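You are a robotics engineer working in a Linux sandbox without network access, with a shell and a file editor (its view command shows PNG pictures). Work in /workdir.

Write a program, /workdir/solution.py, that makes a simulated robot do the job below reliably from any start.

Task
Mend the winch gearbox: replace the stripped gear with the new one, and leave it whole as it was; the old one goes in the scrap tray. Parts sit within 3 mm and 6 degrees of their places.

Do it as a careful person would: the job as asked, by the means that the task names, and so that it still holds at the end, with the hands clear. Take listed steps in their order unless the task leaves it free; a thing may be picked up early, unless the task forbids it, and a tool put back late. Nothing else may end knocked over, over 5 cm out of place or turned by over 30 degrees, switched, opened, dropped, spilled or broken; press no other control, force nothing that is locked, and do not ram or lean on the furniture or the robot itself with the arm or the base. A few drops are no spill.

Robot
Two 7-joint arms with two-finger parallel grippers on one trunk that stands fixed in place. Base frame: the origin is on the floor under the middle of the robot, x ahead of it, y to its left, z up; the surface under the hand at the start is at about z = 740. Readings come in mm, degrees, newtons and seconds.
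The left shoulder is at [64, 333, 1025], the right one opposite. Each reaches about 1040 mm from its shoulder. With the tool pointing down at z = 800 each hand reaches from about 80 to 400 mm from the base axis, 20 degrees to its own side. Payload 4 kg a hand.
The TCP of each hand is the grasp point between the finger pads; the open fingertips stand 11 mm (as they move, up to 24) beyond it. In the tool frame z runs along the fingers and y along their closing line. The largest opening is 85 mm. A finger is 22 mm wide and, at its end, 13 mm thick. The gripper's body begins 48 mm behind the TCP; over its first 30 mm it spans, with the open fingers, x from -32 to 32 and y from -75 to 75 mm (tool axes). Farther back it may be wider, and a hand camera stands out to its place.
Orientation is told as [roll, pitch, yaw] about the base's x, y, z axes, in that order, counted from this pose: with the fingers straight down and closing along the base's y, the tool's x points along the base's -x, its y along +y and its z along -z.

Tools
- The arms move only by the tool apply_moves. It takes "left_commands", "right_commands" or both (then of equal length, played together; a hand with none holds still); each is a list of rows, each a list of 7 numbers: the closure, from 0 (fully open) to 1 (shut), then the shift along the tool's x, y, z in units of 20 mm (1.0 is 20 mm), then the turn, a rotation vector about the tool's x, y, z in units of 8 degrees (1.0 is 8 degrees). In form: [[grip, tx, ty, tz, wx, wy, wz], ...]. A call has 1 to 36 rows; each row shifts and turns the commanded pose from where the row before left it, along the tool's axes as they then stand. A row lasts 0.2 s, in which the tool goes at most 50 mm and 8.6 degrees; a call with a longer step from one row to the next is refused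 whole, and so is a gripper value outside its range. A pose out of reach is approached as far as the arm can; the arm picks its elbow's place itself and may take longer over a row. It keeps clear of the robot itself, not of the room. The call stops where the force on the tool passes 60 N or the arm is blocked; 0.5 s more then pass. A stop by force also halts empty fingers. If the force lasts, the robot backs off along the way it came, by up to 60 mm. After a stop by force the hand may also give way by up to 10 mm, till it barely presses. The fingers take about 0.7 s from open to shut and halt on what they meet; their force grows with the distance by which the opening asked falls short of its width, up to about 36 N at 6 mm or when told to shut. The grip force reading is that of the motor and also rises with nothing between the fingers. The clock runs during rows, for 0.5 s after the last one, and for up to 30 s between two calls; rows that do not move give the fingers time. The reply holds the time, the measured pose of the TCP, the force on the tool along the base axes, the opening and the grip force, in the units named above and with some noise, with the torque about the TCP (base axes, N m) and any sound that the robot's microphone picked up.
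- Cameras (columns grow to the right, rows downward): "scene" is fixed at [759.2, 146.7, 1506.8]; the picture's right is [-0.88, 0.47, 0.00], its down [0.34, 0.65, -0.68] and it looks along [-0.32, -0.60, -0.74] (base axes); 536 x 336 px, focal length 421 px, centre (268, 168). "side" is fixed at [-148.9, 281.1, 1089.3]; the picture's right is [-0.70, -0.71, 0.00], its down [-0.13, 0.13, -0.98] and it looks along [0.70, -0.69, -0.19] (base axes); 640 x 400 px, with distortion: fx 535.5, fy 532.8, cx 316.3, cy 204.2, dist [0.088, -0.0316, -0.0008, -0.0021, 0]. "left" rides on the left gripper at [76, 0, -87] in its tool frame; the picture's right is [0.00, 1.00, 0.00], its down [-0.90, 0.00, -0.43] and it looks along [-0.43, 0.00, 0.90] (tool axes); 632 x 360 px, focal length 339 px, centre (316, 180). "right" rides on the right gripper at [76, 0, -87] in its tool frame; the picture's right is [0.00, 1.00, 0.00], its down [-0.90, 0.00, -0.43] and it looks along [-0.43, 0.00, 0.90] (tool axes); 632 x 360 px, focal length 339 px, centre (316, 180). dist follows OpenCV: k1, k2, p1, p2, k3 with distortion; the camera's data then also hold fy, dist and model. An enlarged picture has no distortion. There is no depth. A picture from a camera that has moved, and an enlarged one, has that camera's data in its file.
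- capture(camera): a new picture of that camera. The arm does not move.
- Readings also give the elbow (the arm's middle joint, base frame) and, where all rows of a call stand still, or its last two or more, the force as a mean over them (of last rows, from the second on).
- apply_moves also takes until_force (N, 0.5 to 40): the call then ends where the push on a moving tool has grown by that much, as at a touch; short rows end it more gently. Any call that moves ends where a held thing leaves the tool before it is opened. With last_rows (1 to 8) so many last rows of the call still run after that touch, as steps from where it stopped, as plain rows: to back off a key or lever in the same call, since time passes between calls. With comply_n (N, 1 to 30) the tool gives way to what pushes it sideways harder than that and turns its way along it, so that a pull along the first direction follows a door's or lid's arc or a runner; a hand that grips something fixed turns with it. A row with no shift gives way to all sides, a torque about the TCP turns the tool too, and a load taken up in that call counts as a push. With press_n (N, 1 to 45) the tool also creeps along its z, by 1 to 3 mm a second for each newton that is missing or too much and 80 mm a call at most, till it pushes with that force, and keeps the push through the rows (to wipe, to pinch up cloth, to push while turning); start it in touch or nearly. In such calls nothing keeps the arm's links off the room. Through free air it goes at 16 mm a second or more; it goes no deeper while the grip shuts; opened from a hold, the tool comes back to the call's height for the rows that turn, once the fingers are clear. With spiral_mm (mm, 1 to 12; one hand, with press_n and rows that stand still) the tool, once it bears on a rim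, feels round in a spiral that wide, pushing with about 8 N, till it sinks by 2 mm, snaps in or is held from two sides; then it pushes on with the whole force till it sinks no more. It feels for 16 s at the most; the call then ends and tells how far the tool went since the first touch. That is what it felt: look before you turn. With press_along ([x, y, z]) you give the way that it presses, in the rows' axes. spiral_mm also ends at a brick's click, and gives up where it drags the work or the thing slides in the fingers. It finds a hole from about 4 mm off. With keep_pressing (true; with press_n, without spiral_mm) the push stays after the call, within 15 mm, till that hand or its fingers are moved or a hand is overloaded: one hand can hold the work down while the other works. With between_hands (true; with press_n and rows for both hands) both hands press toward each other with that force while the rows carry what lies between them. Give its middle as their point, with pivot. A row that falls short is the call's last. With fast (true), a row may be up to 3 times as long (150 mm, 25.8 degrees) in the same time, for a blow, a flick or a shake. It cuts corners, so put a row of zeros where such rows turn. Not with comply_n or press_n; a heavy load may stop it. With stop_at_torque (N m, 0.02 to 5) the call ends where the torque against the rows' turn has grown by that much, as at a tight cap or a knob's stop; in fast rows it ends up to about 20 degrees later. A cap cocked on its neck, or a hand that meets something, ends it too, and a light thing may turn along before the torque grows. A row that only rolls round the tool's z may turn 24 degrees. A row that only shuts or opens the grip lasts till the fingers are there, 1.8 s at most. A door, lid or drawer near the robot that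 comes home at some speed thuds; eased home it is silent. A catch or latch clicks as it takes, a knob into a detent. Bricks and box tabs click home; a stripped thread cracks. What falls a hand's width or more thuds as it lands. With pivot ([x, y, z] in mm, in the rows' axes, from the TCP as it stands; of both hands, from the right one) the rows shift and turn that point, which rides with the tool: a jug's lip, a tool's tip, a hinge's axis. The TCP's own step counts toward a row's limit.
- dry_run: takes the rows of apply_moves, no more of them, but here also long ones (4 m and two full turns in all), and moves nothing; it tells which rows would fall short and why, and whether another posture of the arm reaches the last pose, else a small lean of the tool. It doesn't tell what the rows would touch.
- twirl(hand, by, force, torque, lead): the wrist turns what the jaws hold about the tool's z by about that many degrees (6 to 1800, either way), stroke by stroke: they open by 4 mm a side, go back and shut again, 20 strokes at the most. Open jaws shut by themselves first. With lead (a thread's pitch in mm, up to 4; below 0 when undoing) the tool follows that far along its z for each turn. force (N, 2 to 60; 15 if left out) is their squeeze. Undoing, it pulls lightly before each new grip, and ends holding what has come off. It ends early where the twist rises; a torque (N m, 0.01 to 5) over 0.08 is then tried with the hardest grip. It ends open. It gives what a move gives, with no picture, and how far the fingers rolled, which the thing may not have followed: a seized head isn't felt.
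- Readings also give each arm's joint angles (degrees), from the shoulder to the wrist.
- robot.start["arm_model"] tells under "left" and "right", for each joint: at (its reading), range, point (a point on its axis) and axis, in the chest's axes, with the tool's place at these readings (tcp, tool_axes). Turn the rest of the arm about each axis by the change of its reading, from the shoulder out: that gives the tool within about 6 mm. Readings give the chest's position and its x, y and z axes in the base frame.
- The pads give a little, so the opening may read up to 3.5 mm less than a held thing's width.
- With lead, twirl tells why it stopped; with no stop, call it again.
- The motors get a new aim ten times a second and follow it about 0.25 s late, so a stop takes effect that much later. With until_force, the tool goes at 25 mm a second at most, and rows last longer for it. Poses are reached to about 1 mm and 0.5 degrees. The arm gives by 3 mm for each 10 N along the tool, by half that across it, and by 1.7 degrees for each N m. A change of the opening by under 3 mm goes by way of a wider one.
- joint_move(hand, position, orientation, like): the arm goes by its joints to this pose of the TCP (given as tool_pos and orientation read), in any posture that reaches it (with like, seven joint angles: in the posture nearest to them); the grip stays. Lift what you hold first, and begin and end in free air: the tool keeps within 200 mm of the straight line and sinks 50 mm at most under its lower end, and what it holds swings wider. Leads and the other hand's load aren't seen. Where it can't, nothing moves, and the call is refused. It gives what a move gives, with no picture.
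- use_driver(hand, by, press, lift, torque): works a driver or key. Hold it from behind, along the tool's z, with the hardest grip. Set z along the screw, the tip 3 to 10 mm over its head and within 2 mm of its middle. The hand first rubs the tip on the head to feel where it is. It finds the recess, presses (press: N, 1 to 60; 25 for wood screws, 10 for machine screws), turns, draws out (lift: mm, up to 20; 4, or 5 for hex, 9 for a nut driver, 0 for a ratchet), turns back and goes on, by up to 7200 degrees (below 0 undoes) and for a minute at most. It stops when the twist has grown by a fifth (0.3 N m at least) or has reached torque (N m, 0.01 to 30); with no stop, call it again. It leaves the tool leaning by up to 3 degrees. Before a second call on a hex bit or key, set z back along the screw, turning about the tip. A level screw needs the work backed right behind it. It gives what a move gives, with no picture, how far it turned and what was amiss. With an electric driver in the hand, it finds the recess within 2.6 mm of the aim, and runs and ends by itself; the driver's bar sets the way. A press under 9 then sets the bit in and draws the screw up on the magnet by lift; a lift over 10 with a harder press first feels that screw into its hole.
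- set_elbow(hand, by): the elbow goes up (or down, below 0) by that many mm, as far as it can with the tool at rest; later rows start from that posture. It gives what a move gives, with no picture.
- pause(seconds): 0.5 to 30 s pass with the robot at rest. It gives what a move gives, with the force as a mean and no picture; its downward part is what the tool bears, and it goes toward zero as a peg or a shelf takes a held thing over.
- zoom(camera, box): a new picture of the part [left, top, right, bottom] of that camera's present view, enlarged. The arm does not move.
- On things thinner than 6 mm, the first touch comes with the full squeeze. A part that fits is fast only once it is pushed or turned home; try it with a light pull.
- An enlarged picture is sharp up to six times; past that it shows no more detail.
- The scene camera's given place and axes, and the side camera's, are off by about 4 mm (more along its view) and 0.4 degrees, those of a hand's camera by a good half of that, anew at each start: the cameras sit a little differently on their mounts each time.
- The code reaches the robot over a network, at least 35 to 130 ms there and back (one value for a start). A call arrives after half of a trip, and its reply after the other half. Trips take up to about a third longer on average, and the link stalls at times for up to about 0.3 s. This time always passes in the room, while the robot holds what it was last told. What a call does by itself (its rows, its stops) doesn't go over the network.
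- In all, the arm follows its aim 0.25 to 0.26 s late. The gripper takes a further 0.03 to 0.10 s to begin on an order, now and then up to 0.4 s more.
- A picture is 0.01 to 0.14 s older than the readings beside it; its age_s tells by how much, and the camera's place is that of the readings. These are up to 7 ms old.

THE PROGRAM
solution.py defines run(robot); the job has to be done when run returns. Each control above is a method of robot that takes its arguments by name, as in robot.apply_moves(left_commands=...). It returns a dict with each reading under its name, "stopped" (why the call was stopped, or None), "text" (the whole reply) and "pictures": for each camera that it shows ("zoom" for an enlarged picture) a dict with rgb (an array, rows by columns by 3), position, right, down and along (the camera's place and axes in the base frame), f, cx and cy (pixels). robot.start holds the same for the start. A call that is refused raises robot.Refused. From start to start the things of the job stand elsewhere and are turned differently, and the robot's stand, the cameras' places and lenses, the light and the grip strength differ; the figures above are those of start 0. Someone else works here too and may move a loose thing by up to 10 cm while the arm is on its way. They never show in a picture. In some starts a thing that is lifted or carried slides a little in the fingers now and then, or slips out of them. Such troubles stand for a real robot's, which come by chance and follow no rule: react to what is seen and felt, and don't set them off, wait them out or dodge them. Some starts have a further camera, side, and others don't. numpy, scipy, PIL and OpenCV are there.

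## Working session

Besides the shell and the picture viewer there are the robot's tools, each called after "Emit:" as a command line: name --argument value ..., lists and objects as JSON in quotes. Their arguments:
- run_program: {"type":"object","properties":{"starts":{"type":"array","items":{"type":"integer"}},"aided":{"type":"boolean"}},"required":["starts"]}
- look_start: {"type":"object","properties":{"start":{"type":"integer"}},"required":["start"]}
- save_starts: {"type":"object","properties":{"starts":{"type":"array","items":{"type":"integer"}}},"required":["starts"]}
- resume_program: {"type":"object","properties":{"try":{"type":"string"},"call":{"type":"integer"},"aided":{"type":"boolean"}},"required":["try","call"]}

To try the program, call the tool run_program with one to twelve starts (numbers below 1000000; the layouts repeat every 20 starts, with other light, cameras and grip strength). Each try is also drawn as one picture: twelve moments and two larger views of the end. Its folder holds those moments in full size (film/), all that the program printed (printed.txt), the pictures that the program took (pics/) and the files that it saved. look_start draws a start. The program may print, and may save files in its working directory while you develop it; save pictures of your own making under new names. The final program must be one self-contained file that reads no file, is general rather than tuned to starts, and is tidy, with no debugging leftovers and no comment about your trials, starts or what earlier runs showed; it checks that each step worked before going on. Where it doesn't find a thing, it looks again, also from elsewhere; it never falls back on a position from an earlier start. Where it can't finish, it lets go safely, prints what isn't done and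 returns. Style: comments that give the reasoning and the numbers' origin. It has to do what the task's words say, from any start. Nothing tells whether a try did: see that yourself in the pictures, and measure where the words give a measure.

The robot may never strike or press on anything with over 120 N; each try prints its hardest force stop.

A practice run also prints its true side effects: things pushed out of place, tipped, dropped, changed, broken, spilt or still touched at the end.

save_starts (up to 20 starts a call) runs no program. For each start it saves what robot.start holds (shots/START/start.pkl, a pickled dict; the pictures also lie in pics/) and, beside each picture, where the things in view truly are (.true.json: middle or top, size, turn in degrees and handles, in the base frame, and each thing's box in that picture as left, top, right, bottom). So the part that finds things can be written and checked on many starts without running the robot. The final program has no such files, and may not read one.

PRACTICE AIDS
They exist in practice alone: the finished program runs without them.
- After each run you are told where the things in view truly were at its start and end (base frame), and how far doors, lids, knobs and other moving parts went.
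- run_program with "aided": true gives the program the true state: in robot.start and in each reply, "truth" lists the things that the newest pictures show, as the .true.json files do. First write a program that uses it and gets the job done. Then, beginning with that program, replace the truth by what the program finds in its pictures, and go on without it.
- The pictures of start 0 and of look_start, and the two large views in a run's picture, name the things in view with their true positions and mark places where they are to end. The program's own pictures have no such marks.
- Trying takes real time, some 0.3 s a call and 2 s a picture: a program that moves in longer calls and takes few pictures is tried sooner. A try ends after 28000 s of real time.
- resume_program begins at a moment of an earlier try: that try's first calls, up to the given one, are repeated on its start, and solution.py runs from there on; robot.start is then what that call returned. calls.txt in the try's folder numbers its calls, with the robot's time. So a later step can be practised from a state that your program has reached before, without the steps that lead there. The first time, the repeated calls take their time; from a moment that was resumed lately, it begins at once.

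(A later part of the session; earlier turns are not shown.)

```bash
cd /workdir; cat dev/p1.py dev/p1b.py
```

```text
"""Mend the winch gearbox with the right arm and its hand camera.

The cover is parked on the table, the stripped gear goes in the scrap tray, the new gear goes on the
shaft and the cover goes back. Parts are found by fitting their outlines to pictures. Every step is
checked by sight or touch and is repeated from a fresh look if a part has moved or slipped.
Lengths are in mm, angles in degrees, forces in newtons.
"""
from collections import namedtuple
from contextlib import suppress
from itertools import product

import cv2
import numpy as np
from scipy.ndimage import gaussian_filter1d, maximum_filter
from scipy.optimize import least_squares
from scipy.spatial.transform import Rotation

# ---------------------------------------------------------------- the parts
# Sizes were measured from hand camera pictures. Each part has its origin under its middle, z up, and
# y along its length.

TABLE_Z = 740.0          # from the task; only a first guess, the calibration measures it
Teeth = namedtuple("Teeth", "count root tip foot head")    # radii, then half widths of a tooth
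BIG_TEETH = Teeth(32, 23.0, 26.0, 1.39, 0.77)
PINION_TEETH = Teeth(12, 7.5, 10.5, 1.23, 0.83)
GEAR_TEETH = Teeth(26, 18.0, 21.0, 1.37, 0.78)             # the stripped gear and the new one
DISC_TOP, HUB_TOP, HUB_RADIUS, BORE_RADIUS = 8.0, 22.0, 8.95, 3.3

BIG_AT, PINION_AT = (0, -30.0, 47.0), (0, 42.5, 48.0)      # middles of their top faces, in the gearbox
GEAR_SEAT, COVER_SEAT = (0, 14.0, 39.0), (0, 0, 38.0)
SHAFT_TOP = 57.5
RIM = (32.9, 67.85, 46.0)                                  # half width, half length, height

COVER = (28.85, 63.8, 0.0, 27.8)                           # half width, half length, foot, top
COVER_WALL = 2.5
HANDLE = (5.2, 17.5, 28.5, 43.7)
TRAY_HALF, TRAY_FLOOR, TRAY_TOP = 47.5, 4.0, 22.0

X, Y, UP = np.eye(3)


# ---------------------------------------------------------------- geometry

def rotation(vector):
    """The matrix of a rotation vector given in degrees."""
    return cv2.Rodrigues(np.radians(np.asarray(vector, float)))[0]


def turn_between(a, b):
    """The rotation vector, in the axes of a, that turns the axes a into b."""
    return Rotation.from_matrix(a.T @ b).as_rotvec(degrees=True)


def unit(v):
    return v / (np.linalg.norm(v, axis=-1, keepdims=True) + 1e-12)


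def wrap(angle, period=360.0):
    return (angle + period / 2) % period - period / 2


class Pose:
    """An origin t and axes R (columns). `a @ b` places b, a pose or points, that is given in a."""

    def __init__(self, t=(0, 0, 0), R=None):
        self.t = np.array(t, float)
        self.R = np.eye(3) if R is None else R

    def __matmul__(self, other):
        if isinstance(other, Pose):
            return Pose(self @ other.t, self.R @ other.R)
        return np.asarray(other, float) @ self.R.T + self.t

    @property
    def inv(self):
        return Pose(-self.R.T @ self.t, self.R.T)

    @property
    def yaw(self):
        """The turn about the vertical that is left when the z axis is set plumb the shortest way."""
        R = self.R if self.R[2, 2] > 0 else self.R * [-1, 1, -1]
        return np.degrees(np.arctan2(R[1, 0] - R[0, 1], R[0, 0] + R[1, 1]))

    @property
    def tilt(self):
        return np.degrees(np.arccos(np.clip(self.R[2, 2], -1, 1)))

    def moved(self, shift=(0, 0, 0), turn=(0, 0, 0)):
        """Shifted along and turned about its own axes."""
        return self @ Pose(shift, rotation(turn))

    def shifted(self, shift):
        """Shifted along the outer axes."""
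        return Pose(self.t + shift, self.R)

    def varied(self, change, axes):
        """Shifted by change[:3] along the given axes, and turned by change[3:] about them."""
        return Pose(self.t + axes @ change[:3], rotation(axes @ change[3:6]) @ self.R)


def upright(position, yaw=0.0):
    return Pose(position, rotation(UP * yaw))


def tilts(step, most):
    """Turns that tip the z axis every way, in even steps of about this many degrees."""
    return [rotation(rotation(UP * towards) @ X * tilt) for tilt in range(0, most + 1, step)
            for towards in np.linspace(0, 360, int(360 * np.sin(np.radians(tilt)) / step) + 1, endpoint=False)]


# ---------------------------------------------------------------- outlines
# An outline is an array of [point, tangent] samples. Which edges show depends on where the eye is.

def lines(ends, spacing=4.0):
    """Samples on straight edges, kept off the corners, which are rounded."""
    samples = []
    for a, b in np.asarray(ends, float):
        count = max(2, int(np.linalg.norm(b - a) / spacing))
        points = a + np.arange(1, count + 1)[:, None] / (count + 1) * (b - a)
        samples.append(np.stack([points, np.tile(unit(b - a), (count, 1))], 1))
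    return np.concatenate(samples)


def circle(radius, z, count):
    spokes = np.array([rotation(UP * 360 * k / count).T for k in range(count)])
    return np.stack([radius * spokes[:, 0] + z * UP, spokes[:, 1]], 1)


def rectangle(half_x, half_y, z):
    corners = np.array([[-half_x, -half_y, z], [-half_x, half_y, z], [half_x, half_y, z], [half_x, -half_y, z]])
    return np.stack([corners, np.roll(corners, -1, 0)], 1)


def block(size, eye=None):
    """The ends of a block's edges: all twelve, or those that make its silhouette for an eye."""
    low, high = np.array([-size[0], -size[1], size[2]]), np.array([size[0], size[1], size[3]])
    ends = []
    for i, j in ((0, 1), (1, 2), (2, 0)):
        for a in (low, high):
            for b in (low, high):
                edge = np.array([low, high])
                edge[:, i], edge[:, j] = a[i], b[j]
                outward = np.sign(edge[0] - (low + high) / 2)
                if eye is None or np.prod(((eye - edge[0]) * outward)[[i, j]]) < 0:
                    ends.append(edge)
    return np.array(ends)


def tooth_ring(teeth, z=0.0):
    """Tips, roots and flanks of all the teeth, one of which points along x."""
    between = rotation(UP * 180 / teeth.count)
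    foot, head = np.array([teeth.root, teeth.foot, z]), np.array([teeth.tip, teeth.head, z])
    tooth = [[head * [1, 0, 1], Y], [between @ (foot * [1, 0, 1]), between @ Y]]
    tooth += [[(foot + along * (head - foot)) * [1, side, 1], unit(head - foot) * [1, side, 1]]
              for side in (-1, 1) for along in (0.35, 0.7)]
    return np.concatenate([np.array(tooth) @ rotation(UP * 360 * k / teeth.count).T for k in range(teeth.count)])


BIG_RING, PINION_RING = tooth_ring(BIG_TEETH), tooth_ring(PINION_TEETH)
GEAR_FACE = tooth_ring(GEAR_TEETH, DISC_TOP)
GEAR_UNDERSIDE = np.concatenate([tooth_ring(GEAR_TEETH), circle(BORE_RADIUS, 0, 16)])
HUB_END = np.concatenate([circle(HUB_RADIUS, HUB_TOP, 36), circle(BORE_RADIUS, HUB_TOP, 16)])
COVER_EDGES = np.concatenate([lines(block(COVER), 8.0), lines(block(HANDLE), 3.0)])
RIM_EDGE = lines(rectangle(*RIM))


def gear_outline(eye):
    if eye[2] < DISC_TOP / 2:
        return GEAR_UNDERSIDE
    rays = eye - GEAR_FACE[:, 0]
    heights = np.linspace(0, HUB_TOP - DISC_TOP, 5)[:, None, None]
    passing = GEAR_FACE[:, 0] + heights * rays / np.maximum(rays[:, 2:], 1)
    past_hub = np.linalg.norm(passing[..., :2], axis=-1).min(0) > HUB_RADIUS + 1
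    return np.concatenate([GEAR_FACE[past_hub], HUB_END])


def cover_outline(eye):
    """Its silhouette, and the edges of its top or of its rim, whichever is turned to the eye."""
    ends = np.concatenate([block(COVER, eye), rectangle(COVER[0], COVER[1], COVER[3] if eye[2] > 0 else 0)])
    ends = np.unique(np.sort(ends, axis=1), axis=0)
    return np.concatenate([lines(ends), lines(block(HANDLE, eye), 2.0)])


# ---------------------------------------------------------------- pictures

FINGER_HALF = 11.0       # half of a finger's width


def fingertip(gap):
    """How far the fingertips stand beyond the TCP: they swing forward as they shut."""
    return np.interp(gap, [17, 32, 53, 85], [24.3, 23.3, 20.3, 11.0])


def finger_blocks(gap):
    """Corners, in the tool's axes, of blocks that enclose the fingers and their linkages."""
    tip, pad = fingertip(gap), gap / 2 - 0.5

    def section(half_x, thickness, z):
        return [[x, y, z] for x in (-half_x, half_x) for y in (pad, pad + thickness)]

    blocks = [section(11.5, 9, tip) + section(12, 18, tip - 38),
              section(14, 18, tip - 32) + section(20, 40, tip - 55) + section(20, 45, -48)]
    return [np.array(corners) * [1, side, 1] for corners in blocks for side in (-1, 1)]


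class View:
    """A picture of the hand camera, with where the camera was and which pixels the fingers leave clear."""

    def __init__(self, picture, tool, gap, mount):
        self.rgb = picture["rgb"].astype(np.float32)
        self.f = picture["f"]
        self.centre = np.array([picture["cx"], picture["cy"]]) - 0.5      # pixel centres lie at halves
        self.tool, self.camera = tool, tool @ mount
        self.clear = ~self.covered([tool @ corners for corners in finger_blocks(gap)])

    def project(self, points, camera=None):
        p = (camera or self.camera).inv @ points
        return self.f * p[..., :2] / np.maximum(p[..., 2:], 1.0) + self.centre

    def back_project(self, pixels, z):
        """Where the rays through these pixels meet the level z."""
        slopes = (np.asarray(pixels, float) - self.centre) / self.f
        rays = np.concatenate([slopes, np.ones_like(slopes[..., :1])], -1) @ self.camera.R.T
        return self.camera.t + rays * (z - self.camera.t[2]) / np.minimum(rays[..., 2:], -0.1)

    def scale(self, point):
        """Pixels per mm at a point."""
        return self.f / max((self.camera.inv @ point)[2], 1.0)

    def covered(self, bodies):
        """The pixels that these convex bodies, given by their corners, cover."""
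        mask = np.zeros(self.rgb.shape[:2], np.uint8)
        for corners in bodies:
            pixels = np.clip(self.project(corners), -1e4, 1e4).round().astype(np.int32)
            cv2.fillConvexPoly(mask, cv2.convexHull(pixels), 1)
        return mask > 0

    def shows(self, pixels):
        return sample(self.clear.astype(np.float32), pixels) > 0.99

    def brightness(self):
        """Of each pixel, against the picture's median, since the light differs from day to day."""
        return self.rgb.max(-1) / np.median(self.rgb.max(-1)[self.clear])

    def colours(self, points):
        """The colours seen at these points, and which of the points are in sight."""
        pixels = self.project(points)
        return sample(self.rgb, pixels), self.shows(pixels)


def sample(image, pixels):
    """The image at an array of (column, row) places; zero outside it."""
    places = np.asarray(pixels, np.float32).reshape(len(pixels), -1, 2)
    return cv2.remap(image, places, None, cv2.INTER_LINEAR).reshape(pixels.shape[:-1] + image.shape[2:])


def blur(image, sigma):
    return cv2.GaussianBlur(image, (0, 0), sigma).reshape(image.shape)


def hue(rgb):
    """The log ratios of red to green and of green to blue, which shade changes little."""
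    return -np.diff(np.log(rgb + 4), axis=-1)


def plane_grid(half, step):
    x, y = (np.arange(-round(h / step), round(h / step) + 1) * step for h in half)
    return np.stack(np.broadcast_arrays(x[:, None], y[None, :], 0.0), -1)


def peaks(values, apart, count):
    """Indices of the highest local maxima, the highest first."""
    found = np.argwhere((values == maximum_filter(values, apart)) & (values > 0))
    return sorted(map(tuple, found), key=lambda at: -values[at])[:count]


def find_rings(view, plane, half, teeth, count=1, step=0.5):
    """Rings of these teeth on a plane, within `half` of its origin: a list of (clarity, pose).

    The picture is laid on the plane and correlated with a wave that runs round a circle once per
    tooth. The size of the reply tells a ring whatever its colour, and the angle where its teeth point.
    """
    grid = plane_grid(np.broadcast_to(half, 2) + teeth.tip + 2, step)
    rgb, seen = view.colours(plane @ grid)
    level, seen = np.log(rgb + 12), seen.astype(np.float32)[..., None]
    detail = seen * (level - blur(level * seen, 1.5 / step) / (blur(seen, 1.5 / step) + 1e-3))
    detail /= np.sqrt(blur((detail ** 2).mean(2, keepdims=True), 2 / step) + 0.03 ** 2)   # 3 % is grain
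    offsets = plane_grid([teeth.tip + 1] * 2, step) @ [1, 1j, 0]
    band = np.exp(-((np.abs(offsets) - (teeth.root + teeth.tip) / 2) / 1.35) ** 4)
    wave = band * np.exp(1j * teeth.count * np.angle(offsets)) / band.sum()
    reply = cv2.filter2D(detail, -1, wave.real) + 1j * cv2.filter2D(detail, -1, wave.imag)
    clarity = np.sqrt((np.abs(reply) ** 2).mean(2)) * (np.abs(grid[..., :2]) <= half).all(-1)
    return [(clarity[at], plane.moved(grid[at], UP * np.angle(reply[at].sum(), deg=True) / teeth.count))
            for at in peaks(clarity, int(teeth.tip / step), count)]


def find_edges(view, pixels, normals, reach):
    """For each pixel the offset along its normal to the likeliest edge, and that edge's strength, 0 to 1."""
    steps = np.arange(-reach - 2, reach + 2.1, 0.5)
    beside = np.array([-1, 0, 1])[:, None] * (normals[:, ::-1] * [1, -1])[:, None, None]
    patch = sample(view.rgb, pixels[:, None, None] + steps[:, None, None] * normals[:, None, None] + beside)
    patch /= patch.mean(axis=(1, 2, 3), keepdims=True) + 12          # contrast, so that shade matters little
    across = 2 * gaussian_filter1d(patch.mean(2), 1.5, axis=1, order=1, mode="nearest")
    along = gaussian_filter1d(patch[:, :, 2] - patch[:, :, 0], 1.5, axis=1, mode="nearest") / 2
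    slope = np.sqrt((across ** 2).mean(2))
    net = np.maximum(slope ** 2 - (along ** 2).mean(2), 0)           # an edge that crosses ours counts nothing
    strength = net / (net + 0.025 ** 2)
    merit = strength * net ** 0.15 * np.exp(-(steps / reach) ** 2) * (slope == maximum_filter(slope, (1, 3)))
    rows, best = np.arange(len(pixels)), merit[:, 4:-4].argmax(1) + 4
    before, at, after = slope[rows, best - 1], slope[rows, best], slope[rows, best + 1]
    offset = steps[best] + np.clip((after - before) / (4 * (2 * at - before - after) + 1e-9), -0.5, 0.5)
    return offset, strength[rows, best] * (merit[rows, best] > 0)


def fit(views, scene, sigma, reaches):
    """Adjust the unknowns of a scene till its outlines lie on the pictures' edges.

    scene(x, view) gives the camera and a list of (outline function, pose). The unknowns x start at
    zero and are expected within sigma of it. Each round looks for edges within one of the reaches.
    Returns x and the support: the share of the visible outline that has an edge on it.
    """
    sigma = np.asarray(sigma, float)
    x, free = np.zeros(len(sigma)), np.flatnonzero(sigma)
    for reach in reaches:
        hessian, pull = np.diag(sigma[free] ** -2), -x[free] / sigma[free] ** 2
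        backed = visible = 0
        for view in views:
            camera, parts = scene(x, view)
            outlines = [outline(pose.inv @ camera.t) for outline, pose in parts]

            def pixels_at(x, ahead=0.0):
                camera, parts = scene(x, view)
                points = [pose @ (o[:, 0] + ahead * o[:, 1]) for o, (_, pose) in zip(outlines, parts)]
                return view.project(np.concatenate(points), camera)

            pixels = pixels_at(x)
            normals = unit(pixels_at(x, 0.1) - pixels)[:, ::-1] * [1, -1]
            span = max(2.0, reach * view.scale(parts[0][1].t))
            offset, strength = find_edges(view, pixels, normals, span)
            shown = view.shows(pixels + span * normals) & view.shows(pixels - span * normals)
            weight = shown * strength / (1 + (3 * offset / span) ** 2)
            backed, visible = backed + weight.sum(), visible + shown.sum()
            slopes = np.array([((pixels_at(x + 1e-3 * e) - pixels) * normals).sum(1) / 1e-3
                               for e in np.eye(len(x))[free]])
            weight = weight / span ** 2           # neighbouring samples err alike, so each is trusted little
            hessian, pull = hessian + slopes * weight @ slopes.T, pull + slopes @ (weight * offset)
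        x[free] += np.linalg.solve(hessian, pull)
    return x, backed / max(visible, 30 * len(views))


def refine(views, outline, pose, sigma, reaches, axes=np.eye(3)):
    """Fit one part, shifting it along and turning it about the given axes: (support, pose)."""
    x, support = fit(views, lambda x, view: (view.camera, [(outline, pose.varied(x, axes))]), sigma, reaches)
    return support, pose.varied(x, axes)


def edge_directions(view):
    """At each pixel the direction across its edge as a doubled angle, so that light and dark may swap."""
    down, right = np.gradient(blur(np.log(view.rgb + 12), 1.0), axis=(0, 1))
    doubled = ((right + 1j * down) ** 2).mean(2)
    doubled *= view.clear / (np.abs(doubled) + 0.02 ** 2)
    return np.dstack([doubled.real, doubled.imag]).astype(np.float32)


def swarm(merit, starts, middle, sigma, axes=np.eye(3), count=1500, keep=60):
    """The pose of most merit: scatter poses about the best ones, ever more narrowly.

    They are turned about the part's middle. merit(t, R, spread) rates many at once, blurred by spread.
    """
    random = np.random.default_rng(0)
    t, R = np.array([pose @ middle for pose in starts]), np.array([pose.R for pose in starts])
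    for shrink in 0.7 ** np.arange(8):
        parents = np.arange(max(count, len(t))) % len(t)
        change = random.normal(size=(len(parents), 6)) * sigma * shrink
        change[:len(t)] = 0
        t = t[parents] + change[:, :3] @ axes.T
        R = Rotation.from_rotvec(change[:, 3:] @ axes.T, degrees=True).as_matrix() @ R[parents]
        best = np.argsort(-merit(t - R @ middle, R, 0.3 * shrink * max(sigma[:3])))[:keep]
        t, R = t[best], R[best]
    return Pose(t[0] - R[0] @ middle, R[0])


def search(views, outline, starts, sigma, axes=np.eye(3)):
    """Like refine, but from farther off."""
    fields = [edge_directions(view) for view in views]
    outlines = [outline(starts[0].inv @ view.camera.t) for view in views]

    def merit(t, R, spread):
        total = 0
        for view, field, samples in zip(views, fields, outlines):
            points = t[:, None] + samples[:, 0] @ R.transpose(0, 2, 1)
            pixels = view.project(points)
            along = (view.project(points + 0.1 * samples[:, 1] @ R.transpose(0, 2, 1)) - pixels) @ [1, 1j]
            across = sample(blur(field, 0.5 + spread * view.scale(t[0])), pixels) @ [1, 1j]
            total = total - (across * along.conj() / along).real.mean(1)
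        return total

    best = swarm(merit, starts, outlines[0][:, 0].mean(0), sigma, axes)
    return best_of(refine(views, outline, pose, sigma, (1.5, 1, 0.7), axes) for pose in (starts[0], best))


def fit_silhouette(views, masks, bodies, starts):
    """Fit convex bodies, given by points on them, to the views' masks: (share of agreement, pose).

    A mask is 1 where a pixel surely is the part's, and 0 where it surely isn't.
    """
    shrink = 3                                     # about a pixel to the mm is enough
    gains = [cv2.resize(np.float32((mask - 0.5) * view.clear), None, None, 1 / shrink, 1 / shrink, cv2.INTER_AREA)
             for view, mask in zip(views, masks)]

    def merit(t, R, spread):
        total = np.zeros(len(t))
        for view, gain in zip(views, gains):
            shapes = [np.int32(np.clip(view.project(t[:, None] + body @ R.transpose(0, 2, 1)), -1e4, 1e4) / shrink)
                      for body in bodies]
            for k, shape in enumerate(zip(*shapes)):
                inside = np.zeros(gain.shape, np.uint8)
                for pixels in shape:
                    cv2.fillConvexPoly(inside, cv2.convexHull(pixels), 1)
                total[k] += gain[inside > 0].sum()
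        return total

    pose = swarm(merit, starts, np.concatenate(bodies).mean(0), np.array([5, 5, 5, 12, 12, 12]), count=2500)
    shared = either = 1.0
    for view, mask in zip(views, masks):
        inside = view.covered([pose @ body for body in bodies])
        near = cv2.dilate(np.uint8(inside), np.ones((int(20 * view.scale(pose.t)),) * 2))
        shared += (inside * mask)[view.clear].sum()
        either += np.maximum(inside, near * mask)[view.clear].sum()
    return shared / either, pose


def best_of(findings):
    """The best of some (score, pose) pairs."""
    return max(findings, key=lambda finding: finding[0], default=(0.0, None))


# ---------------------------------------------------------------- finding things in pictures

FOUND = 0.5              # the support from which a fit counts: right ones get 0.6 to 0.9, wrong ones about 0.3


def find_box(view, big_gear):
    """The gearbox whose big gear is near this point, if the pinion is seen at its distance beside it."""
    clarity, big = best_of(find_rings(view, upright(big_gear), 12, BIG_TEETH))
    if clarity < 0.2:
        return None
    apart = PINION_AT[1] - BIG_AT[1]
    for clarity, pinion in find_rings(view, upright(big.t + UP * (PINION_AT[2] - BIG_AT[2])), 80, PINION_TEETH, 4):
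        line = pinion.t - big.t
        if clarity > 0.25 and abs(np.linalg.norm(line) - apart) < 4:
            return upright(big.t, np.degrees(np.arctan2(-line[0], line[1]))).moved(-np.array(BIG_AT))
    return None


def calibrate(views, mount, box):
    """The camera's true mount and the gearbox's pose, from views of it from several sides.

    A first fit to the middles of the two fixed gears brings the outlines near enough for a fit to edges.
    """
    sigma = np.array([2, 2, 3, 0.3, 0.3, 0.3, 10, 10, 1, 5])      # mount: as the task gives it; then the box

    def unpack(x):
        return mount.moved(x[:3], x[3:6]), box.moved(x[6:9], UP * x[9])

    gears = ((BIG_AT, BIG_TEETH, BIG_RING), (PINION_AT, PINION_TEETH, PINION_RING))
    rings = [[best_of(find_rings(view, box.moved(at), 10, teeth))[1] or box.moved(at) for at, teeth, _ in gears]
             for view in views]

    def misses(x):
        mount, box = unpack(x)
        errors = [(view.project(box @ at, view.tool @ mount) - view.project(ring.t)) / view.scale(ring.t)
                  for view, seen in zip(views, rings) for ring, (at, _, _) in zip(seen, gears)]
        return np.concatenate([np.ravel(errors) / 0.3, x / sigma])

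    mount, box = unpack(least_squares(misses, np.zeros(10), loss="soft_l1").x)
    phases = [np.angle(sum(np.exp(1j * np.radians(ring.yaw * teeth.count)) for ring in seen), deg=True) / teeth.count
              for seen, (_, teeth, _) in zip(zip(*rings), gears)]

    def scene(x, view):
        mount, box = unpack(x)
        parts = [(lambda eye, ring=ring: ring, upright(box @ at, phase + turn))
                 for (at, _, ring), phase, turn in zip(gears, phases, x[10:])]
        return view.tool @ mount, parts + [(lambda eye: RIM_EDGE, box)]

    x, support = fit(views, scene, [*sigma, 2, 4], (1, 0.8, 0.6, 0.5))
    return (support, *unpack(x))


def find_table_edge(view, box):
    """The y of the table's right edge, where the wall is: the sharpest long line beside the gearbox."""
    grid = plane_grid((130, 90), 2.0) + box.t + [-150, -170, 0]
    rgb, seen = view.colours(grid)
    seen = cv2.erode(seen.astype(np.uint8), np.ones((1, 9)))
    slope = gaussian_filter1d(np.log(rgb + 12), 1, axis=1, order=1) * seen[..., None]
    sharpness = np.linalg.norm(np.median(slope, 0), axis=-1)
    return grid[0, sharpness.argmax(), 1] if sharpness.max() > 0.1 else None


def find_tray(view, plane, wood):
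    """The red square of the tray's size on a plane: (share of it that is seen red, pose)."""
    step = 2.0
    grid = plane_grid((300, 300), step)
    rgb, seen = view.colours(plane @ grid)
    tint = hue(rgb) - wood
    red = np.where(tint[..., 0] > 0.4 + np.maximum(tint[..., 1], 0), 1, -1) * seen      # orange cloth isn't
    findings = []
    for yaw in range(0, 90, 5):
        reach = np.abs(plane_grid((80, 80), step) @ rotation(UP * yaw)).max(-1)
        square = 2.0 * (reach < TRAY_HALF) - (reach < TRAY_HALF + 8)
        match = cv2.filter2D(red.astype(np.float32), -1, square / np.abs(square).sum())
        at = np.unravel_index(match.argmax(), match.shape)
        findings.append((match[at], plane.moved(grid[at] - UP * TRAY_TOP, UP * yaw)))
    return best_of(findings)


def find_spots(views, masks, points, radius, count):
    """Where on a grid of points the views' masks show a lone patch of about this radius: (score, point)s."""
    score = 0
    for view, mask in zip(views, masks):
        size, mask = radius * view.scale(points.reshape(-1, 3).mean(0)), np.float32(mask * view.clear)
        score = score + sample(blur(mask, 0.7 * size) - blur(mask, 1.6 * size), view.project(points)) / len(views)
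    return [(score[at], points[at]) for at in peaks(score, 15, count) if score[at] > 0.04]


def fit_teeth(views, planes, reach):
    """The gear whose upper face lies on one of these planes, near its origin: (support, pose)."""
    rings = [(clarity, ring, view) for view in views for plane in planes
             for clarity, ring in find_rings(view, plane, reach, GEAR_TEETH, 2, 0.6)]
    findings = []
    for _, ring, view in sorted(rings, key=lambda found: -found[0])[:2 + len(planes) // 8]:
        _, pose = refine([view], gear_outline, ring.moved(-UP * DISC_TOP), [4, 4, 6, 5, 5, 3], (1.5, 1, 1))
        findings.append(refine(views, gear_outline, pose, [3, 3, 5, 3, 3, 3], (2, 1.5, 1, 0.7, 0.5)))
    return best_of(findings)
```

```bash
cd /workdir; cat dev/p2.py dev/p2b.py
```

```text
# ---------------------------------------------------------------- the arm

DOWN = np.diag([-1.0, 1.0, -1.0])      # the tool's axes when its orientation reads zero
OPEN = 85.0
LEAST_YAW = -55.0                      # the wrist's last joint goes about once round from here upward


class Setback(Exception):
    """A step went wrong; the message tells how."""


def tool_pose(position, yaw=0.0, lean=0.0):
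    """Fingers down. The lean is about their closing line and takes the wrist to the camera's side."""
    return upright(position, yaw) @ Pose(R=rotation(-lean * Y) @ DOWN)


def wrist_yaw(tool):
    return (tool.yaw - LEAST_YAW) % 360 + LEAST_YAW


def way(start, goal, step=25.0):
    """Poses on the straight way to a goal, one for each row, that never cross the wrist's end stop."""
    first, last = (np.array([*pose.t, wrist_yaw(pose), *turn_between(tool_pose(pose.t, pose.yaw).R, pose.R)])
                   for pose in (start, goal))
    change = last - first
    turn = abs(change[3]) + np.linalg.norm(change[4:])
    count = int(max(np.linalg.norm(change[:3]) / step, turn / 7.5)) + 1
    return [tool_pose(p[:3], p[3]).moved(turn=p[4:]) for p in np.linspace(first, last, count + 1)[1:]]


def hand_points(gap):
    """Points all over the outside of the hand and wrist, in the tool's axes."""
    fingers = [(corners[:, None] + corners).reshape(-1, 3) / 2 for corners in finger_blocks(gap)]
    body = [circle(radius, z, 12)[:, 0] for radius, z in ((32, -48), (48, -100), (48, -230), (70, -260), (70, -350))]
    camera = block((16, 16, -16, 16)).reshape(-1, 3) + [76, 0, -87]
    return np.concatenate([*fingers, *body, camera])


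def distance_to(points, pose, size):
    """The least distance from these points to a block; below zero if one is inside."""
    local = pose.inv @ points - UP * (size[2] + size[3]) / 2
    beyond = np.abs(local) - [size[0], size[1], (size[3] - size[2]) / 2]
    return (np.linalg.norm(np.maximum(beyond, 0), axis=-1) + np.minimum(beyond.max(-1), 0)).min()


class Hand:
    """Moves one hand. Rows count on from the commanded pose, so that is kept beside the measured one."""

    def __init__(self, robot, side):
        self.robot, self.side = robot, side
        self.read(robot.start)
        self.aim, self.closure = self.pose, 0.0
        self.held_gap = None                       # the opening on a held part; None while none is held

    def read(self, reply):
        turn = Rotation.from_euler("xyz", reply[f"{self.side}_orientation"], degrees=True)
        self.pose = Pose(reply[f"{self.side}_tool_pos"], turn.as_matrix() @ DOWN)
        self.gap, self.joints = reply[f"{self.side}_finger_gap"], reply[f"{self.side}_joint angles"]
        self.stopped = reply.get("stopped") or ""

    def commands(self, poses):
        steps = [before.inv @ after for before, after in zip([self.aim] + poses, poses)]
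        rows = [[self.closure, *step.t / 20, *turn_between(np.eye(3), step.R) / 8] for step in steps]
        return {f"{self.side}_commands": np.array(rows).tolist()}

    def reaches(self, *goals):
        poses = []
        for start, goal in zip((self.aim, *goals), goals):
            poses += way(start, goal, 40)[::-4][::-1]
        return "every row is in reach" in self.robot.dry_run(**self.commands(poses[:36]))["text"]

    def play(self, poses, **options):
        """Pass through the poses, a row for each. Tells whether the hand got to the last one."""
        for first in range(0, len(poses), 36):
            batch = poses[first:first + 36]
            reply = self.robot.apply_moves(**self.commands(batch), **options)
            self.read(reply)
            miss = batch[-1].inv @ self.pose
            short = np.linalg.norm(miss.t) > 8 or np.linalg.norm(turn_between(batch[-1].R, self.pose.R)) > 3
            halted = bool(self.stopped) or short
            self.aim = self.pose if halted or "press_n" in options else batch[-1]
            if self.held_gap is not None and (self.gap < self.held_gap / 2 - 1 or "left the tool" in self.stopped):
                self.held_gap = None
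                raise Setback("the part slipped out of the fingers")
            if halted:
                return False
        return True

    def follow(self, poses, exact=True):
        """Move through free air. Two rows at rest end it, so that pictures agree with the reading."""
        if not self.play(poses + poses[-1:] * 2) and (exact or self.stopped):
            raise Setback("the hand was held up on its way")

    def move(self, goal, step=25.0):
        self.follow(way(self.aim, goal, step))

    def feel(self, goal, force, step=3.0):
        """Move gently. Tells whether the hand touched something on the way."""
        return not self.play(way(self.aim, goal, step), until_force=force)

    def press(self, poses, force, **options):
        """Push straight down with this force while passing through the poses."""
        self.play(poses, press_n=force, press_along=(-UP @ self.aim.R).tolist(), **options)

    def unfold(self):
        """Near the shoulder the arm can fold over backward, and then it falls short of far places."""
        if self.joints[1] < 0:
            turn = Rotation.from_matrix(self.aim.R @ DOWN).as_euler("xyz", degrees=True)
            with suppress(self.robot.Refused):
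                self.read(self.robot.joint_move(hand=self.side, position=self.aim.t.tolist(),
                                                orientation=turn.tolist(), like=[0, 30, 0, 80, 0, 70, -150]))
                self.aim = self.pose

    def open(self, width):
        self.held_gap, self.closure = None, 1 - min(width / OPEN, 1)
        self.play([self.aim])

    def shut_on(self, width):
        self.closure = 1.0
        self.play([self.aim])
        if not 0.9 * width - 4 < self.gap < width + 4:       # the pads give by up to 3.5 mm
            raise Setback("the fingers did not shut on the part")
        self.held_gap = self.gap


# ---------------------------------------------------------------- the loose parts

def ramp(value, none, full):
    return np.clip((value - none) / (full - none), 0, 1)


def pinches(shoulder, yaws, most_lean):
    """Poses of the tool on what stands on a shoulder: the fingertips' lowest corner stays 3.5 mm over that."""
    for yaw in yaws:
        for lean in range(-most_lean, most_lean + 1, 12):
            corner = np.array([FINGER_HALF * np.sign(lean), 0, fingertip(25)])
            beside = corner[0] * np.cos(np.radians(2 * lean))       # so that the pads cover the middle
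            yield shoulder @ upright(UP * 3.5, yaw) @ tool_pose(-X * beside, 0, lean).moved(-corner)


class Part:
    """A loose part. It has a mark, a patch of telling colour, by which it is spotted wherever it lies.

    Each kind tells how much the pixels of a view look like its mark (marks), fits itself to close views
    (fit_near a pose, or fit_anyhow about its mark) and lists poses of the tool on it, with widths (holds).
    """

    def __init__(self, name):
        self.name = name
        self.pose = None                           # as it was seen last; None if that no longer holds
        self.whereabouts = None                    # a point at which to begin a search
        self.parking = None                        # its place on the table

    def shows_mark(self, view, pose, wood):
        pixels = view.project(pose @ self.mark)
        marked = sample(np.float32(self.marks(view, wood)), pixels)[view.shows(pixels)]
        return marked.size > 0 and marked.mean() > 0.25

    def sits_at(self, seat):
        """Within half of the task's 3 mm and 6 degrees."""
        return np.linalg.norm(self.pose.t - seat.t) < 1.5 and self.pose.tilt < 3


class Gear(Part):
    blocks = [(GEAR_TEETH.tip, GEAR_TEETH.tip, 0.0, DISC_TOP), (HUB_RADIUS, HUB_RADIUS, DISC_TOP, HUB_TOP)]
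    bodies = [np.concatenate([circle(size[0] - 0.5, z, 16)[:, 0] for z in size[2:]]) for size in blocks]
    hull = np.concatenate(bodies)
    mark, mark_radius, radius = circle(14, DISC_TOP / 2, 24)[:, 0], 17.0, 25.0
    outline = staticmethod(gear_outline)
    turns = range(-180, 180, 15)                   # ways in which it may stand in its parking place

    def __init__(self, name, brass):
        super().__init__(name)
        self.brass = brass

    def marks(self, view, wood):
        """Against the wood, brass is yellow and white is blue. The tray is redder, the gearbox greener."""
        red, yellow = np.moveaxis(hue(view.rgb) - wood, -1, 0)
        if self.brass:
            return ramp(yellow, 0.2, 0.45) * ramp(red, 0.55, 0.35) * ramp(red, -0.15, -0.05)
        return (ramp(yellow, -0.08, -0.2) * ramp(red, 0.35, 0.2) * ramp(red, -0.35, -0.25)
                * ramp(view.brightness(), 0.25, 0.5))

    def fit_near(self, views, pose):
        return fit_teeth(views, [pose.moved(UP * DISC_TOP)], 20)

    def fit_anyhow(self, views, masks, spot):
        """By its teeth if they face upward, else by its silhouette, for which more agreement is asked."""
        finding = fit_teeth(views, [Pose(spot, R) for R in tilts(13, 39)], 14)
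        if finding[0] > FOUND:
            return finding
        share, pose = fit_silhouette(views, masks, self.bodies, [Pose(spot, R).moved(-UP * 7) for R in tilts(13, 180)])
        return share - 0.1, pose

    def holds(self):
        """By the hub. If it lies far over, also across the disc, or by the disc's two faces."""
        yaws = range(0, 360, 15)
        for hold in pinches(Pose(UP * DISC_TOP), yaws, 84):
            yield hold, 2 * HUB_RADIUS
        for yaw in yaws if self.pose.tilt > 30 else ():
            middle = upright(UP * DISC_TOP / 2, yaw)
            for lean in range(-180, 180, 10):
                yield middle @ tool_pose((0, 0, 0), 0, lean).moved(-UP * 17), 2 * GEAR_TEETH.tip
            for hold in pinches(middle.moved(turn=X * 90).moved(UP * (HUB_RADIUS - 1.5)), (0, 180), 0):
                yield hold, DISC_TOP


class Cover(Part):
    blocks = [COVER, HANDLE]
    hull = np.concatenate([block(size).reshape(-1, 3) for size in blocks])
    mark, mark_radius, radius = np.linspace([0, -12, 37], [0, 12, 37], 9), 10.0, 75.0
    outline = staticmethod(cover_outline)
    turns = (0, 180)

    def marks(self, view, wood):
        """The handle is black, or dark grey through the cover. The gearbox's shaded sides are green."""
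        return ramp(np.log(view.brightness() + 0.01), 0, -1.5) * ramp(hue(view.rgb)[..., 0] - wood[0], -0.4, -0.28)

    def fit_near(self, views, pose):
        return search(views, cover_outline, [pose], np.full(6, 2))

    def fit_anyhow(self, views, masks, spot):
        """Try it standing, propped up, on either side, and rolled over on its handle and an edge.

        Its ends are alike, so it counts as turned the lesser way.
        """
        findings = []
        for lies in ([np.eye(3)], tilts(8, 56), *([rotation(Y * roll)] for roll in (90, -90, 145, -145))):
            starts = [(upright(spot, yaw) @ Pose(R=R)).moved(-self.mark.mean(0)) for R in lies for yaw in range(-90, 90, 4)]
            _, pose = search(views, lambda eye: COVER_EDGES, starts, np.array([4, 4, 4, 3, 3, 3]))
            pose = pose.moved(turn=UP * 180 * (abs(pose.yaw) > 90))
            findings.append(refine(views, cover_outline, pose, np.full(6, 2), (2, 1.5, 1, 0.7)))
            if findings[-1][0] > 0.65:
                break
        return best_of(findings)

    def holds(self):
        """By the handle. If that is underneath, by an end wall, with one finger inside."""
        for yaws, width in (((0, 180), 2 * HANDLE[1]), ((90, 270), 2 * HANDLE[0])):
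            for hold in pinches(Pose(UP * COVER[3]), yaws, 84):
                yield hold, width
        for end in (-1, 1) if self.pose.tilt > 110 else ():
            inside = Pose([0, end * (COVER[1] - COVER_WALL / 2), 20]).moved(turn=Y * 180)
            for hold in pinches(inside, (0, 180), 48):
                yield hold, COVER_WALL
```

```bash
cd /workdir; cat dev/p3.py
```

```text
# ---------------------------------------------------------------- the job

TRIES = 8
CARRY_HEIGHT = 72.0                    # of a carried part over the table: clear of the gears and the cloths
EMPTY_HEIGHT = 115.0                   # of the empty fingers: clear of the cover, even if it lies aslant
MOST_TILT = 42.0                       # of the hand; beyond this its body comes too near the table
BENCH_DEPTH = 135.0                    # behind the gearbox's middle; there the leaflet stands, leaning back
MOTOR = ((30, 0, 0), (32, 56, 0, 36))  # the motor and the drum stand out from the gearbox's side
HOUSING = (*RIM[:2], 0, RIM[2])


class Job:
    def __init__(self, robot):
        self.robot, self.hand = robot, Hand(robot, "right")
        self.lens = robot.start["pictures"]["right"]
        axes = np.column_stack([self.lens[name] for name in ("right", "down", "along")])
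        self.mount = self.hand.pose.inv @ Pose(self.lens["position"], Rotation.from_matrix(axes).as_matrix())
        self.cover = Cover("cover")
        self.old_gear, self.new_gear = Gear("stripped gear", brass=True), Gear("new gear", brass=False)
        self.box = self.tray = self.wood = self.gear_seat = None
        self.table, self.wall, self.back = TABLE_Z, -np.inf, np.inf
        self.home = np.array([480, self.hand.pose.t[1] + 40, TABLE_Z + 300])      # high over the bench
        self.load = self.hold = None               # the part in the hand, and its pose in the tool's axes

    # ------------------------------------------------------------ getting about

    def clearance(self, tool, gap, but):
        """The room between the hand and the wall, the table and the things on it, save one part."""
        points = tool @ hand_points(gap)
        blocks = [(self.box, HOUSING), (self.box.moved(MOTOR[0]), MOTOR[1])]
        blocks += [(part.pose, size) for part in (self.cover, self.old_gear, self.new_gear)
                   if part.pose and part is not but for size in part.blocks]
        if self.tray:
            blocks += [(self.tray.moved(turn=UP * yaw).moved(X * TRAY_HALF), (2, TRAY_HALF, 0, TRAY_TOP))
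                       for yaw in (0, 90, 180, 270)]
        x, y, z = (points - UP * self.table).T
        return min(y.min() - self.wall, z.min(), (self.back + 0.7 * z - x).min(),
                   *(distance_to(points, pose, size) for pose, size in blocks))

    def travel(self, goal, exact=True):
        """Go up, across and down. Where the hand would sweep near the wall, it turns farther out."""
        points, height = hand_points(self.hand.gap), EMPTY_HEIGHT
        if self.load:
            points, height = np.concatenate([points, self.hold @ self.load.hull]), CARRY_HEIGHT
        start = self.hand.aim
        across = [start] + way(start, goal)
        room = [(pose @ points)[:, 1].min() - self.wall for pose in across]
        if min(room) < min(room[0], room[-1], 10) - 1:
            out, back = (pose.shifted(Y * max(0, self.wall + 115 - pose.t[1])) for pose in (start, goal))
            across = [start] + way(start, out) + way(out, back) + way(back, goal)
        across = [pose.shifted(UP * max(0, self.table + height - (pose @ points)[:, 2].min())) for pose in across]
        poses = way(start, across[0], 15) + across[:1]
        for before, after in zip(across, across[1:]):
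            poses += way(before, after, 30)
        self.hand.follow(poses + across[-1:] + way(across[-1], goal, 15), exact)

    def stand(self, position, yaw=0.0, lean=0.0):
        """Take the camera to a place, or as near as the room, the robot's own trunk and its reach allow."""
        position = np.clip(position, [240, self.wall + 85, 0], [self.back - 20, np.inf, np.inf])
        self.travel(tool_pose(position, yaw, lean), exact=False)

    def go_home(self):
        self.stand(self.home)
        self.hand.unfold()

    def look(self, points=None, margin=0.0):
        """A view from where the hand is: the whole of it, or enlarged to these points and a margin."""
        if points is None:
            picture = self.robot.capture(camera="right")["pictures"]["right"]
        else:
            whole = View(self.lens, self.hand.pose, self.hand.gap, self.mount)
            points, size = np.atleast_2d(points), np.array(whole.clear.shape[::-1])
            pixels, pad = whole.project(points), margin * whole.scale(points[0])
            low = np.clip(pixels.min(0) - pad, 0, size - 60)
            high = np.clip(pixels.max(0) + pad, low + 60, size)
            picture = self.robot.zoom(camera="right", box=[int(edge) for edge in (*low, *high)])["pictures"]["zoom"]
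        return View(picture, self.hand.pose, self.hand.gap, self.mount)

    def look_round(self, points, margin, count):
        """Close views of some points from up to three sides, the last from straight above."""
        middle, views = np.atleast_2d(points).mean(0), []
        for offset, lean in (((65, -40, 135), -25), ((-35, 60, 100), 15), ((0, 0, 115), 0))[-count:]:
            self.stand(middle + offset, 0, lean)
            views.append(self.look(points, margin))
        return views

    def overviews(self, near=None):
        """Wide views, one after the other: about a point if one is given, then all round the gearbox."""
        places = [] if near is None else [np.array([near[0] - 40, near[1], self.table + 220])]
        places += [self.box.t + offset for offset in ((-250, 30, 300), (0, -20, 240), (-40, 120, 260), (-220, -40, 200))]
        if not self.load:
            self.hand.open(OPEN)
        for place in places:
            self.stand(place)
            yield self.look()

    # ------------------------------------------------------------ finding things

    def find_gearbox(self):
        self.go_home()
        for offset in ((0, 0, 0), (-120, 0, 0), (110, 0, 0), (0, 120, 0), (-120, 120, 0)):    # not toward the wall
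            self.stand(self.home + offset)
            view = self.look()
            ahead = upright(view.back_project(view.centre, self.table + BIG_AT[2]))
            for _, ring in find_rings(view, ahead, (230, 330), BIG_TEETH, 3, 0.8):
                box = find_box(self.look(ring.t, 100), ring.t)
                if box and self.measure_gearbox(box):
                    return
        raise Setback("the gearbox was not found")

    def measure_gearbox(self, box):
        """Views turned, leant and shifted part the camera's errors from those of the gearbox's place."""
        middle, views = box @ (UP * RIM[2]), []
        for offset, yaw, lean in (((0, 10, 100), -30, 0), ((0, 10, 125), 45, 0), ((0, 70, 110), 0, 0),
                                  ((-25, 0, 100), 0, 22), ((0, 0, 110), 0, 0)):
            self.stand(middle + offset, yaw, lean)
            views.append(self.look(box @ rectangle(*RIM)[:, 0], 10))
        support, mount, box = calibrate(views, self.mount, box)
        if support > 0.5:
            self.mount, self.box, self.table, self.back = mount, box, box.t[2], box.t[0] + BENCH_DEPTH
            self.cover.pose, self.old_gear.pose = box.moved(COVER_SEAT), box.moved(GEAR_SEAT)
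        return support > 0.5

    def survey(self):
        """Find the wall and the colour of the table."""
        for view in self.overviews():
            edge = find_table_edge(view, self.box)
            if edge is not None:
                rgb, seen = view.colours(plane_grid((140, 140), 4) + self.box.t)
                self.wall, self.wood = edge, np.median(hue(rgb)[seen], 0)
                self.home[1] = max(self.home[1], self.wall + 200)
                self.spot_tray(view)
                return
        raise Setback("the table's edge was not found")

    def spot_tray(self, view):
        plane = upright(view.back_project(view.centre, self.table + TRAY_TOP))
        share, tray = find_tray(view, plane, self.wood)
        if share > 0.5:
            self.tray = tray
        return share > 0.5

    def find_tray(self):
        """Returns the view that shows it."""
        for view in self.overviews(self.tray and self.tray.t):
            if self.spot_tray(view):
                return view
        raise Setback("the scrap tray was not found")

    def sightings(self, part):
        """Places on the bench where wide views show the part's mark: the likelier first, and none twice."""
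        bench = plane_grid((330, 330), 2.0) + self.box.t + UP * 30
        bench = bench[np.ix_(bench[:, 0, 0] < self.back + 10, bench[0, :, 1] > self.wall + 10)]
        tried = [self.box @ BIG_AT] * (part.whereabouts is None)
        near = self.box.t if part.whereabouts is None else part.whereabouts
        for view in self.overviews(part.whereabouts):
            spots = find_spots([view], [part.marks(view, self.wood)], bench, part.mark_radius, 5)
            spots.sort(key=lambda spot: -spot[0] / (200 + np.linalg.norm(spot[1] - near)))
            for _, place in spots[:3]:
                if all(np.linalg.norm((place - before)[:2]) > 18 for before in tried):
                    tried.append(place)
                    yield place

    def find(self, part):
        """Look for a part where it was last, and then wherever its mark shows."""
        def accept(views, support, pose):
            found = (support > FOUND and any(part.shows_mark(view, pose, self.wood) for view in views[-2:])
                     and np.linalg.norm(pose.t - self.box @ BIG_AT + UP * 12) > 14)      # not the steel gear
            if found:
                part.pose, part.whereabouts = pose, pose.t
            return found

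        if part.pose:
            views = self.look_round(part.pose @ part.hull, 12, 2)
            if accept(views, *part.fit_near(views, part.pose)):
                return
        part.pose = None
        for place in self.sightings(part):
            views = self.look_round(place, part.radius + 30, 3)
            masks = [part.marks(view, self.wood) for view in views]
            space = place + plane_grid((30, 30), 2.0)[:, :, None] + np.arange(-26, 60, 2.0)[:, None] * UP
            for _, spot in find_spots(views, masks, space, part.mark_radius, 1):
                if accept(views, *part.fit_anyhow(views, masks, spot)):
                    return
        raise Setback(f"the {part.name} was not found")

    def parking_place(self, part):
        """A bare patch of table for a part, near the gearbox and well out from the wall."""
        step = 2.5
        points = self.box @ plane_grid((250, 280), step)
        outside = np.ceil(np.maximum(np.array(part.blocks[0][:2]) + 12, 40) / step).astype(int)
        bare = np.zeros(points.shape[:2], bool)
        for view in self.overviews(self.box.t + Y * 150):
            rgb, seen = view.colours(points)
            wooden = (np.abs(hue(rgb) - self.wood).max(-1) < 0.2) | (rgb > [245, 225, 150]).all(-1)   # or glare
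            bare |= seen & (cv2.medianBlur(np.uint8(wooden), 7) > 0) & (points[..., 1] > self.wall + 30)
            fits = cv2.erode(bare.astype(np.uint8), np.ones(2 * outside + 1), borderValue=0) > 0
            if fits.any():
                places = points[fits]
                wish = self.box.t + [20, 170, 0]
                return Pose(places[np.linalg.norm(places - wish, axis=1).argmin()], self.box.R)
        raise Setback(f"there is no room on the table for the {part.name}")

    # ------------------------------------------------------------ handling things

    def choose(self, part, options):
        """The plainest option that has room and is in reach. Each is (poses of the tool, width, cost, ...)."""
        ranked = []
        for option in options:
            tools, width, cost = option[:3]
            if all(180 - tool.tilt < MOST_TILT + 1 for tool in tools):
                room = min(self.clearance(tool, width + 12, part) for tool in tools)
                cost += sum(abs(wrist_yaw(tool)) / 10 + (180 - tool.tilt) / 2 for tool in tools)
                ranked += [(cost + 20 * max(0, 4 - room), option)] * int(room > -2)
        for _, option in sorted(ranked, key=lambda entry: entry[0])[:40]:
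            if self.hand.reaches(*option[0]):
                return option
        raise Setback(f"the hand has no room for the {part.name}")

    def pick(self, part, seat=None):
        """Of the holds that suit the seat too, prefer the one most in line with the part."""
        _, width, _, hold = self.choose(part, (([pose @ hold for pose in (part.pose, seat) if pose], width,
                                                180 - hold.tilt, hold) for hold, width in part.holds()))
        self.hand.open(width + 12)
        self.travel((part.pose @ hold).moved(-UP * 45))
        view = self.look(part.pose @ part.hull, 8)
        support, pose = refine([view], part.outline, part.pose, np.ones(6), (1.5, 1, 0.7))
        if support > 0.45:
            part.pose = pose
        elif part.pose.tilt < 30 or not part.shows_mark(view, part.pose, self.wood):   # edge on, only that shows
            raise Setback(f"the {part.name} has been moved")
        grip = part.pose @ hold
        self.hand.move(grip.moved(-UP * 22), 10)
        if self.hand.feel(grip, 5) and np.linalg.norm(grip.t - self.hand.pose.t) > 4:
            raise Setback(f"the fingers met something over the {part.name}")
        self.hand.shut_on(width)
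        self.load, self.hold = part, self.hand.pose.inv @ part.pose
        self.hold.t[1] = hold.inv.t[1]             # the fingers centre what they grip
        if self.hand.feel(self.hand.aim.shifted(UP * 22), 20, 4):
            raise Setback(f"the {part.name} is stuck")

    def tool_for(self, pose):
        """The tool's pose that puts the held part at this pose."""
        return pose @ self.hold.inv

    def check_hold(self):
        """The part may have slid down between the pads or turned: see how it is held now."""
        part, pose = self.load, self.hand.pose @ self.hold
        view = self.look(pose @ part.hull, 10)
        sigma = np.array([1.5, 0.4, 2.5, 0.5, 2, 1 if part is self.cover else 6])
        support, pose = search([view], part.outline, [pose], sigma, upright(pose.t, self.hand.pose.yaw).R)
        if support > 0.55:
            self.hold = self.hand.pose.inv @ pose

    def let_go(self):
        """Open a little, so as not to sweep anything, and draw the fingers straight out."""
        if self.load:
            part, self.load = self.load, None
            part.pose = self.hand.pose @ self.hold
            part.whereabouts = part.pose.t
        self.hand.open(self.hand.gap + 12)
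        self.hand.move(self.hand.aim.moved(-UP * 35), 10)

    def over(self, place, most_tilt):
        """The tool's pose that stands the held part at a place, as upright as this tilt of the hand allows."""
        options = []
        for turn, tilt in product(self.load.turns, np.arange(most_tilt, -1, -7)):
            tool = self.tool_for(place.moved(turn=UP * turn))
            left = max(0, 180 - tool.tilt - tilt)
            tool = Pose(R=rotation(unit(np.cross(tool.R[:, 2], -UP)) * left) @ tool.R)
            foot = (tool @ self.hold).t * [1, 1, 0] + UP * (tool @ self.hold @ self.load.hull)[:, 2].min()
            options.append(([tool.shifted(place.t - foot)], self.hand.gap, 2 * left + abs(turn) * (self.load is self.cover)))
        return self.choose(self.load, options)[0][0]

    def set_down(self, tool):
        """Lower the held part from just over this pose of the tool till it touches, and let go."""
        self.travel(tool.shifted(UP * 28))
        self.hand.feel(tool.shifted(-UP * 8), 4)
        self.let_go()

    def park(self, part):
        """Stand a part on the table. A gear let go at under 70 degrees falls back on its flat side."""
        part.parking = part.parking or self.parking_place(part)
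        self.pick(part)
        self.set_down(self.over(part.parking, MOST_TILT))

    def insert(self, seat, entry):
        """Lower the held part to its seat. It meets the shaft or the rim at the height `entry` over that."""
        def height():
            return (self.hand.pose @ self.hold).t[2] - seat.t[2]

        tool = self.tool_for(seat)
        self.hand.move(tool.shifted(UP * (entry + 6)), 10)
        self.hand.feel(tool.shifted(-UP * 3), 5, 2)
        if height() > entry - 4:
            self.hand.press([self.hand.aim] * 3, 8, spiral_mm=3)
        if height() > 1.5:
            start = self.hand.aim @ self.hold
            swing = 1 if self.load is self.cover else 7           # half a tooth either way
            turns = swing * np.sin(np.linspace(0, 2 * np.pi, 25))
            self.hand.press([self.tool_for(start.moved(turn=UP * turn)) for turn in turns], 5)
        if height() > 5:
            raise Setback(f"the {self.load.name} did not go home")
        self.let_go()

    # ------------------------------------------------------------ the steps
    # Each step looks first. It returns True if it sees its work done, and else does the work once.

    def take_cover_off(self):
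        cover = self.cover
        self.find(cover)
        room = distance_to(cover.pose @ COVER_EDGES[:, 0], self.box, HOUSING)
        if cover.pose.tilt < 5 and cover.pose.t[2] < self.table + 6 and room > 5:
            return True
        self.park(cover)
        return False

    def scrap_old_gear(self):
        gear = self.old_gear
        view = self.find_tray()
        inside = view.project(self.tray @ (plane_grid((42, 42), 1.0) + UP * TRAY_FLOOR * 3))
        if self.gear_seat and sample(np.float32(gear.marks(view, self.wood)), inside).sum() > 500:
            return True                            # that many square mm are a good third of its face
        self.find(gear)
        self.gear_seat = self.gear_seat or upright(self.box @ GEAR_SEAT, gear.pose.yaw)
        self.pick(gear)
        for _ in range(TRIES):
            tray = self.tray
            place = upright(tray @ (UP * TRAY_FLOOR))
            place.t[1] = np.clip(self.wall + 72, place.t[1], place.t[1] + 15)
            tool = self.over(place, 0)
            self.travel(tool.shifted(UP * CARRY_HEIGHT))
            if not self.spot_tray(self.look()):
                self.find_tray()
            if np.linalg.norm(self.tray.t - tray.t) < 8:
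                break
        self.set_down(tool)
        return False

    def fit_new_gear(self):
        gear = self.new_gear

        def meshing():
            """The old gear's teeth showed how the new ones must stand; take the tooth that suits the wrist."""
            pitch = 360 / GEAR_TEETH.count
            turns = round(wrap(-self.tool_for(self.gear_seat).yaw) / pitch)
            return self.gear_seat.moved(turn=UP * turns * pitch)

        self.find(gear)
        if gear.sits_at(self.gear_seat):
            return True
        if gear.pose.tilt > 6:
            self.park(gear)
            return False
        self.pick(gear)
        self.travel(self.tool_for(meshing()).shifted(UP * 32))
        self.check_hold()
        self.insert(meshing(), SHAFT_TOP - GEAR_SEAT[2])
        return False

    def put_cover_back(self):
        cover, seat = self.cover, self.box.moved(COVER_SEAT)
        self.find(cover)
        if cover.sits_at(seat):
            return True
        if cover.pose.tilt > 6:
            self.park(cover)
            return False
        self.pick(cover, seat)
        self.travel(self.tool_for(seat).shifted(UP * 34))
        self.check_hold()
        self.insert(seat, BIG_AT[2] - COVER_SEAT[2])
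        return False

    def recover(self):
        """After a setback, put what is still held back where it was, or at least down, and rise clear."""
        part = self.load
        with suppress(Setback):
            if self.hand.held_gap is not None:
                self.set_down(self.over(part.parking, MOST_TILT) if part.parking else self.tool_for(part.pose))
        with suppress(Setback):
            if self.hand.held_gap is not None:
                self.hand.feel(self.hand.aim.shifted(-UP * (self.hand.aim.t[2] - self.table)), 4)
        if self.load and self.hand.held_gap is None:               # it fell somewhere on the way here
            part.whereabouts, part.pose, self.load = (part.pose.t + self.hand.pose.t) / 2, None, None
        with suppress(Setback):
            self.let_go()
            if self.hand.joints[1] < 0:
                self.go_home()

    def do(self, step):
        trouble = "it did not end as it should"
        for _ in range(TRIES):
            try:
                if step():
                    return
            except (Setback, self.robot.Refused) as setback:
                trouble = setback
                self.recover()
        raise Setback(trouble)


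def run(robot):
    job = Job(robot)
    steps = [("taking the cover off", job.take_cover_off), ("scrapping the stripped gear", job.scrap_old_gear),
             ("fitting the new gear", job.fit_new_gear), ("putting the cover back", job.put_cover_back),
             ("a last look in the scrap tray", job.scrap_old_gear)]
    try:
        left = Hand(robot, "left")
        left.move(left.aim.shifted([0, 260, 30]), 40)          # out of the right arm's way
        job.find_gearbox()
        job.survey()
        while steps:
            job.do(steps[0][1])
            steps.pop(0)
        print("The gearbox is mended.")
    except (Setback, robot.Refused) as setback:
        print(f"Stopped, as {setback}. Not done:", ", ".join(name for name, _ in steps))
```

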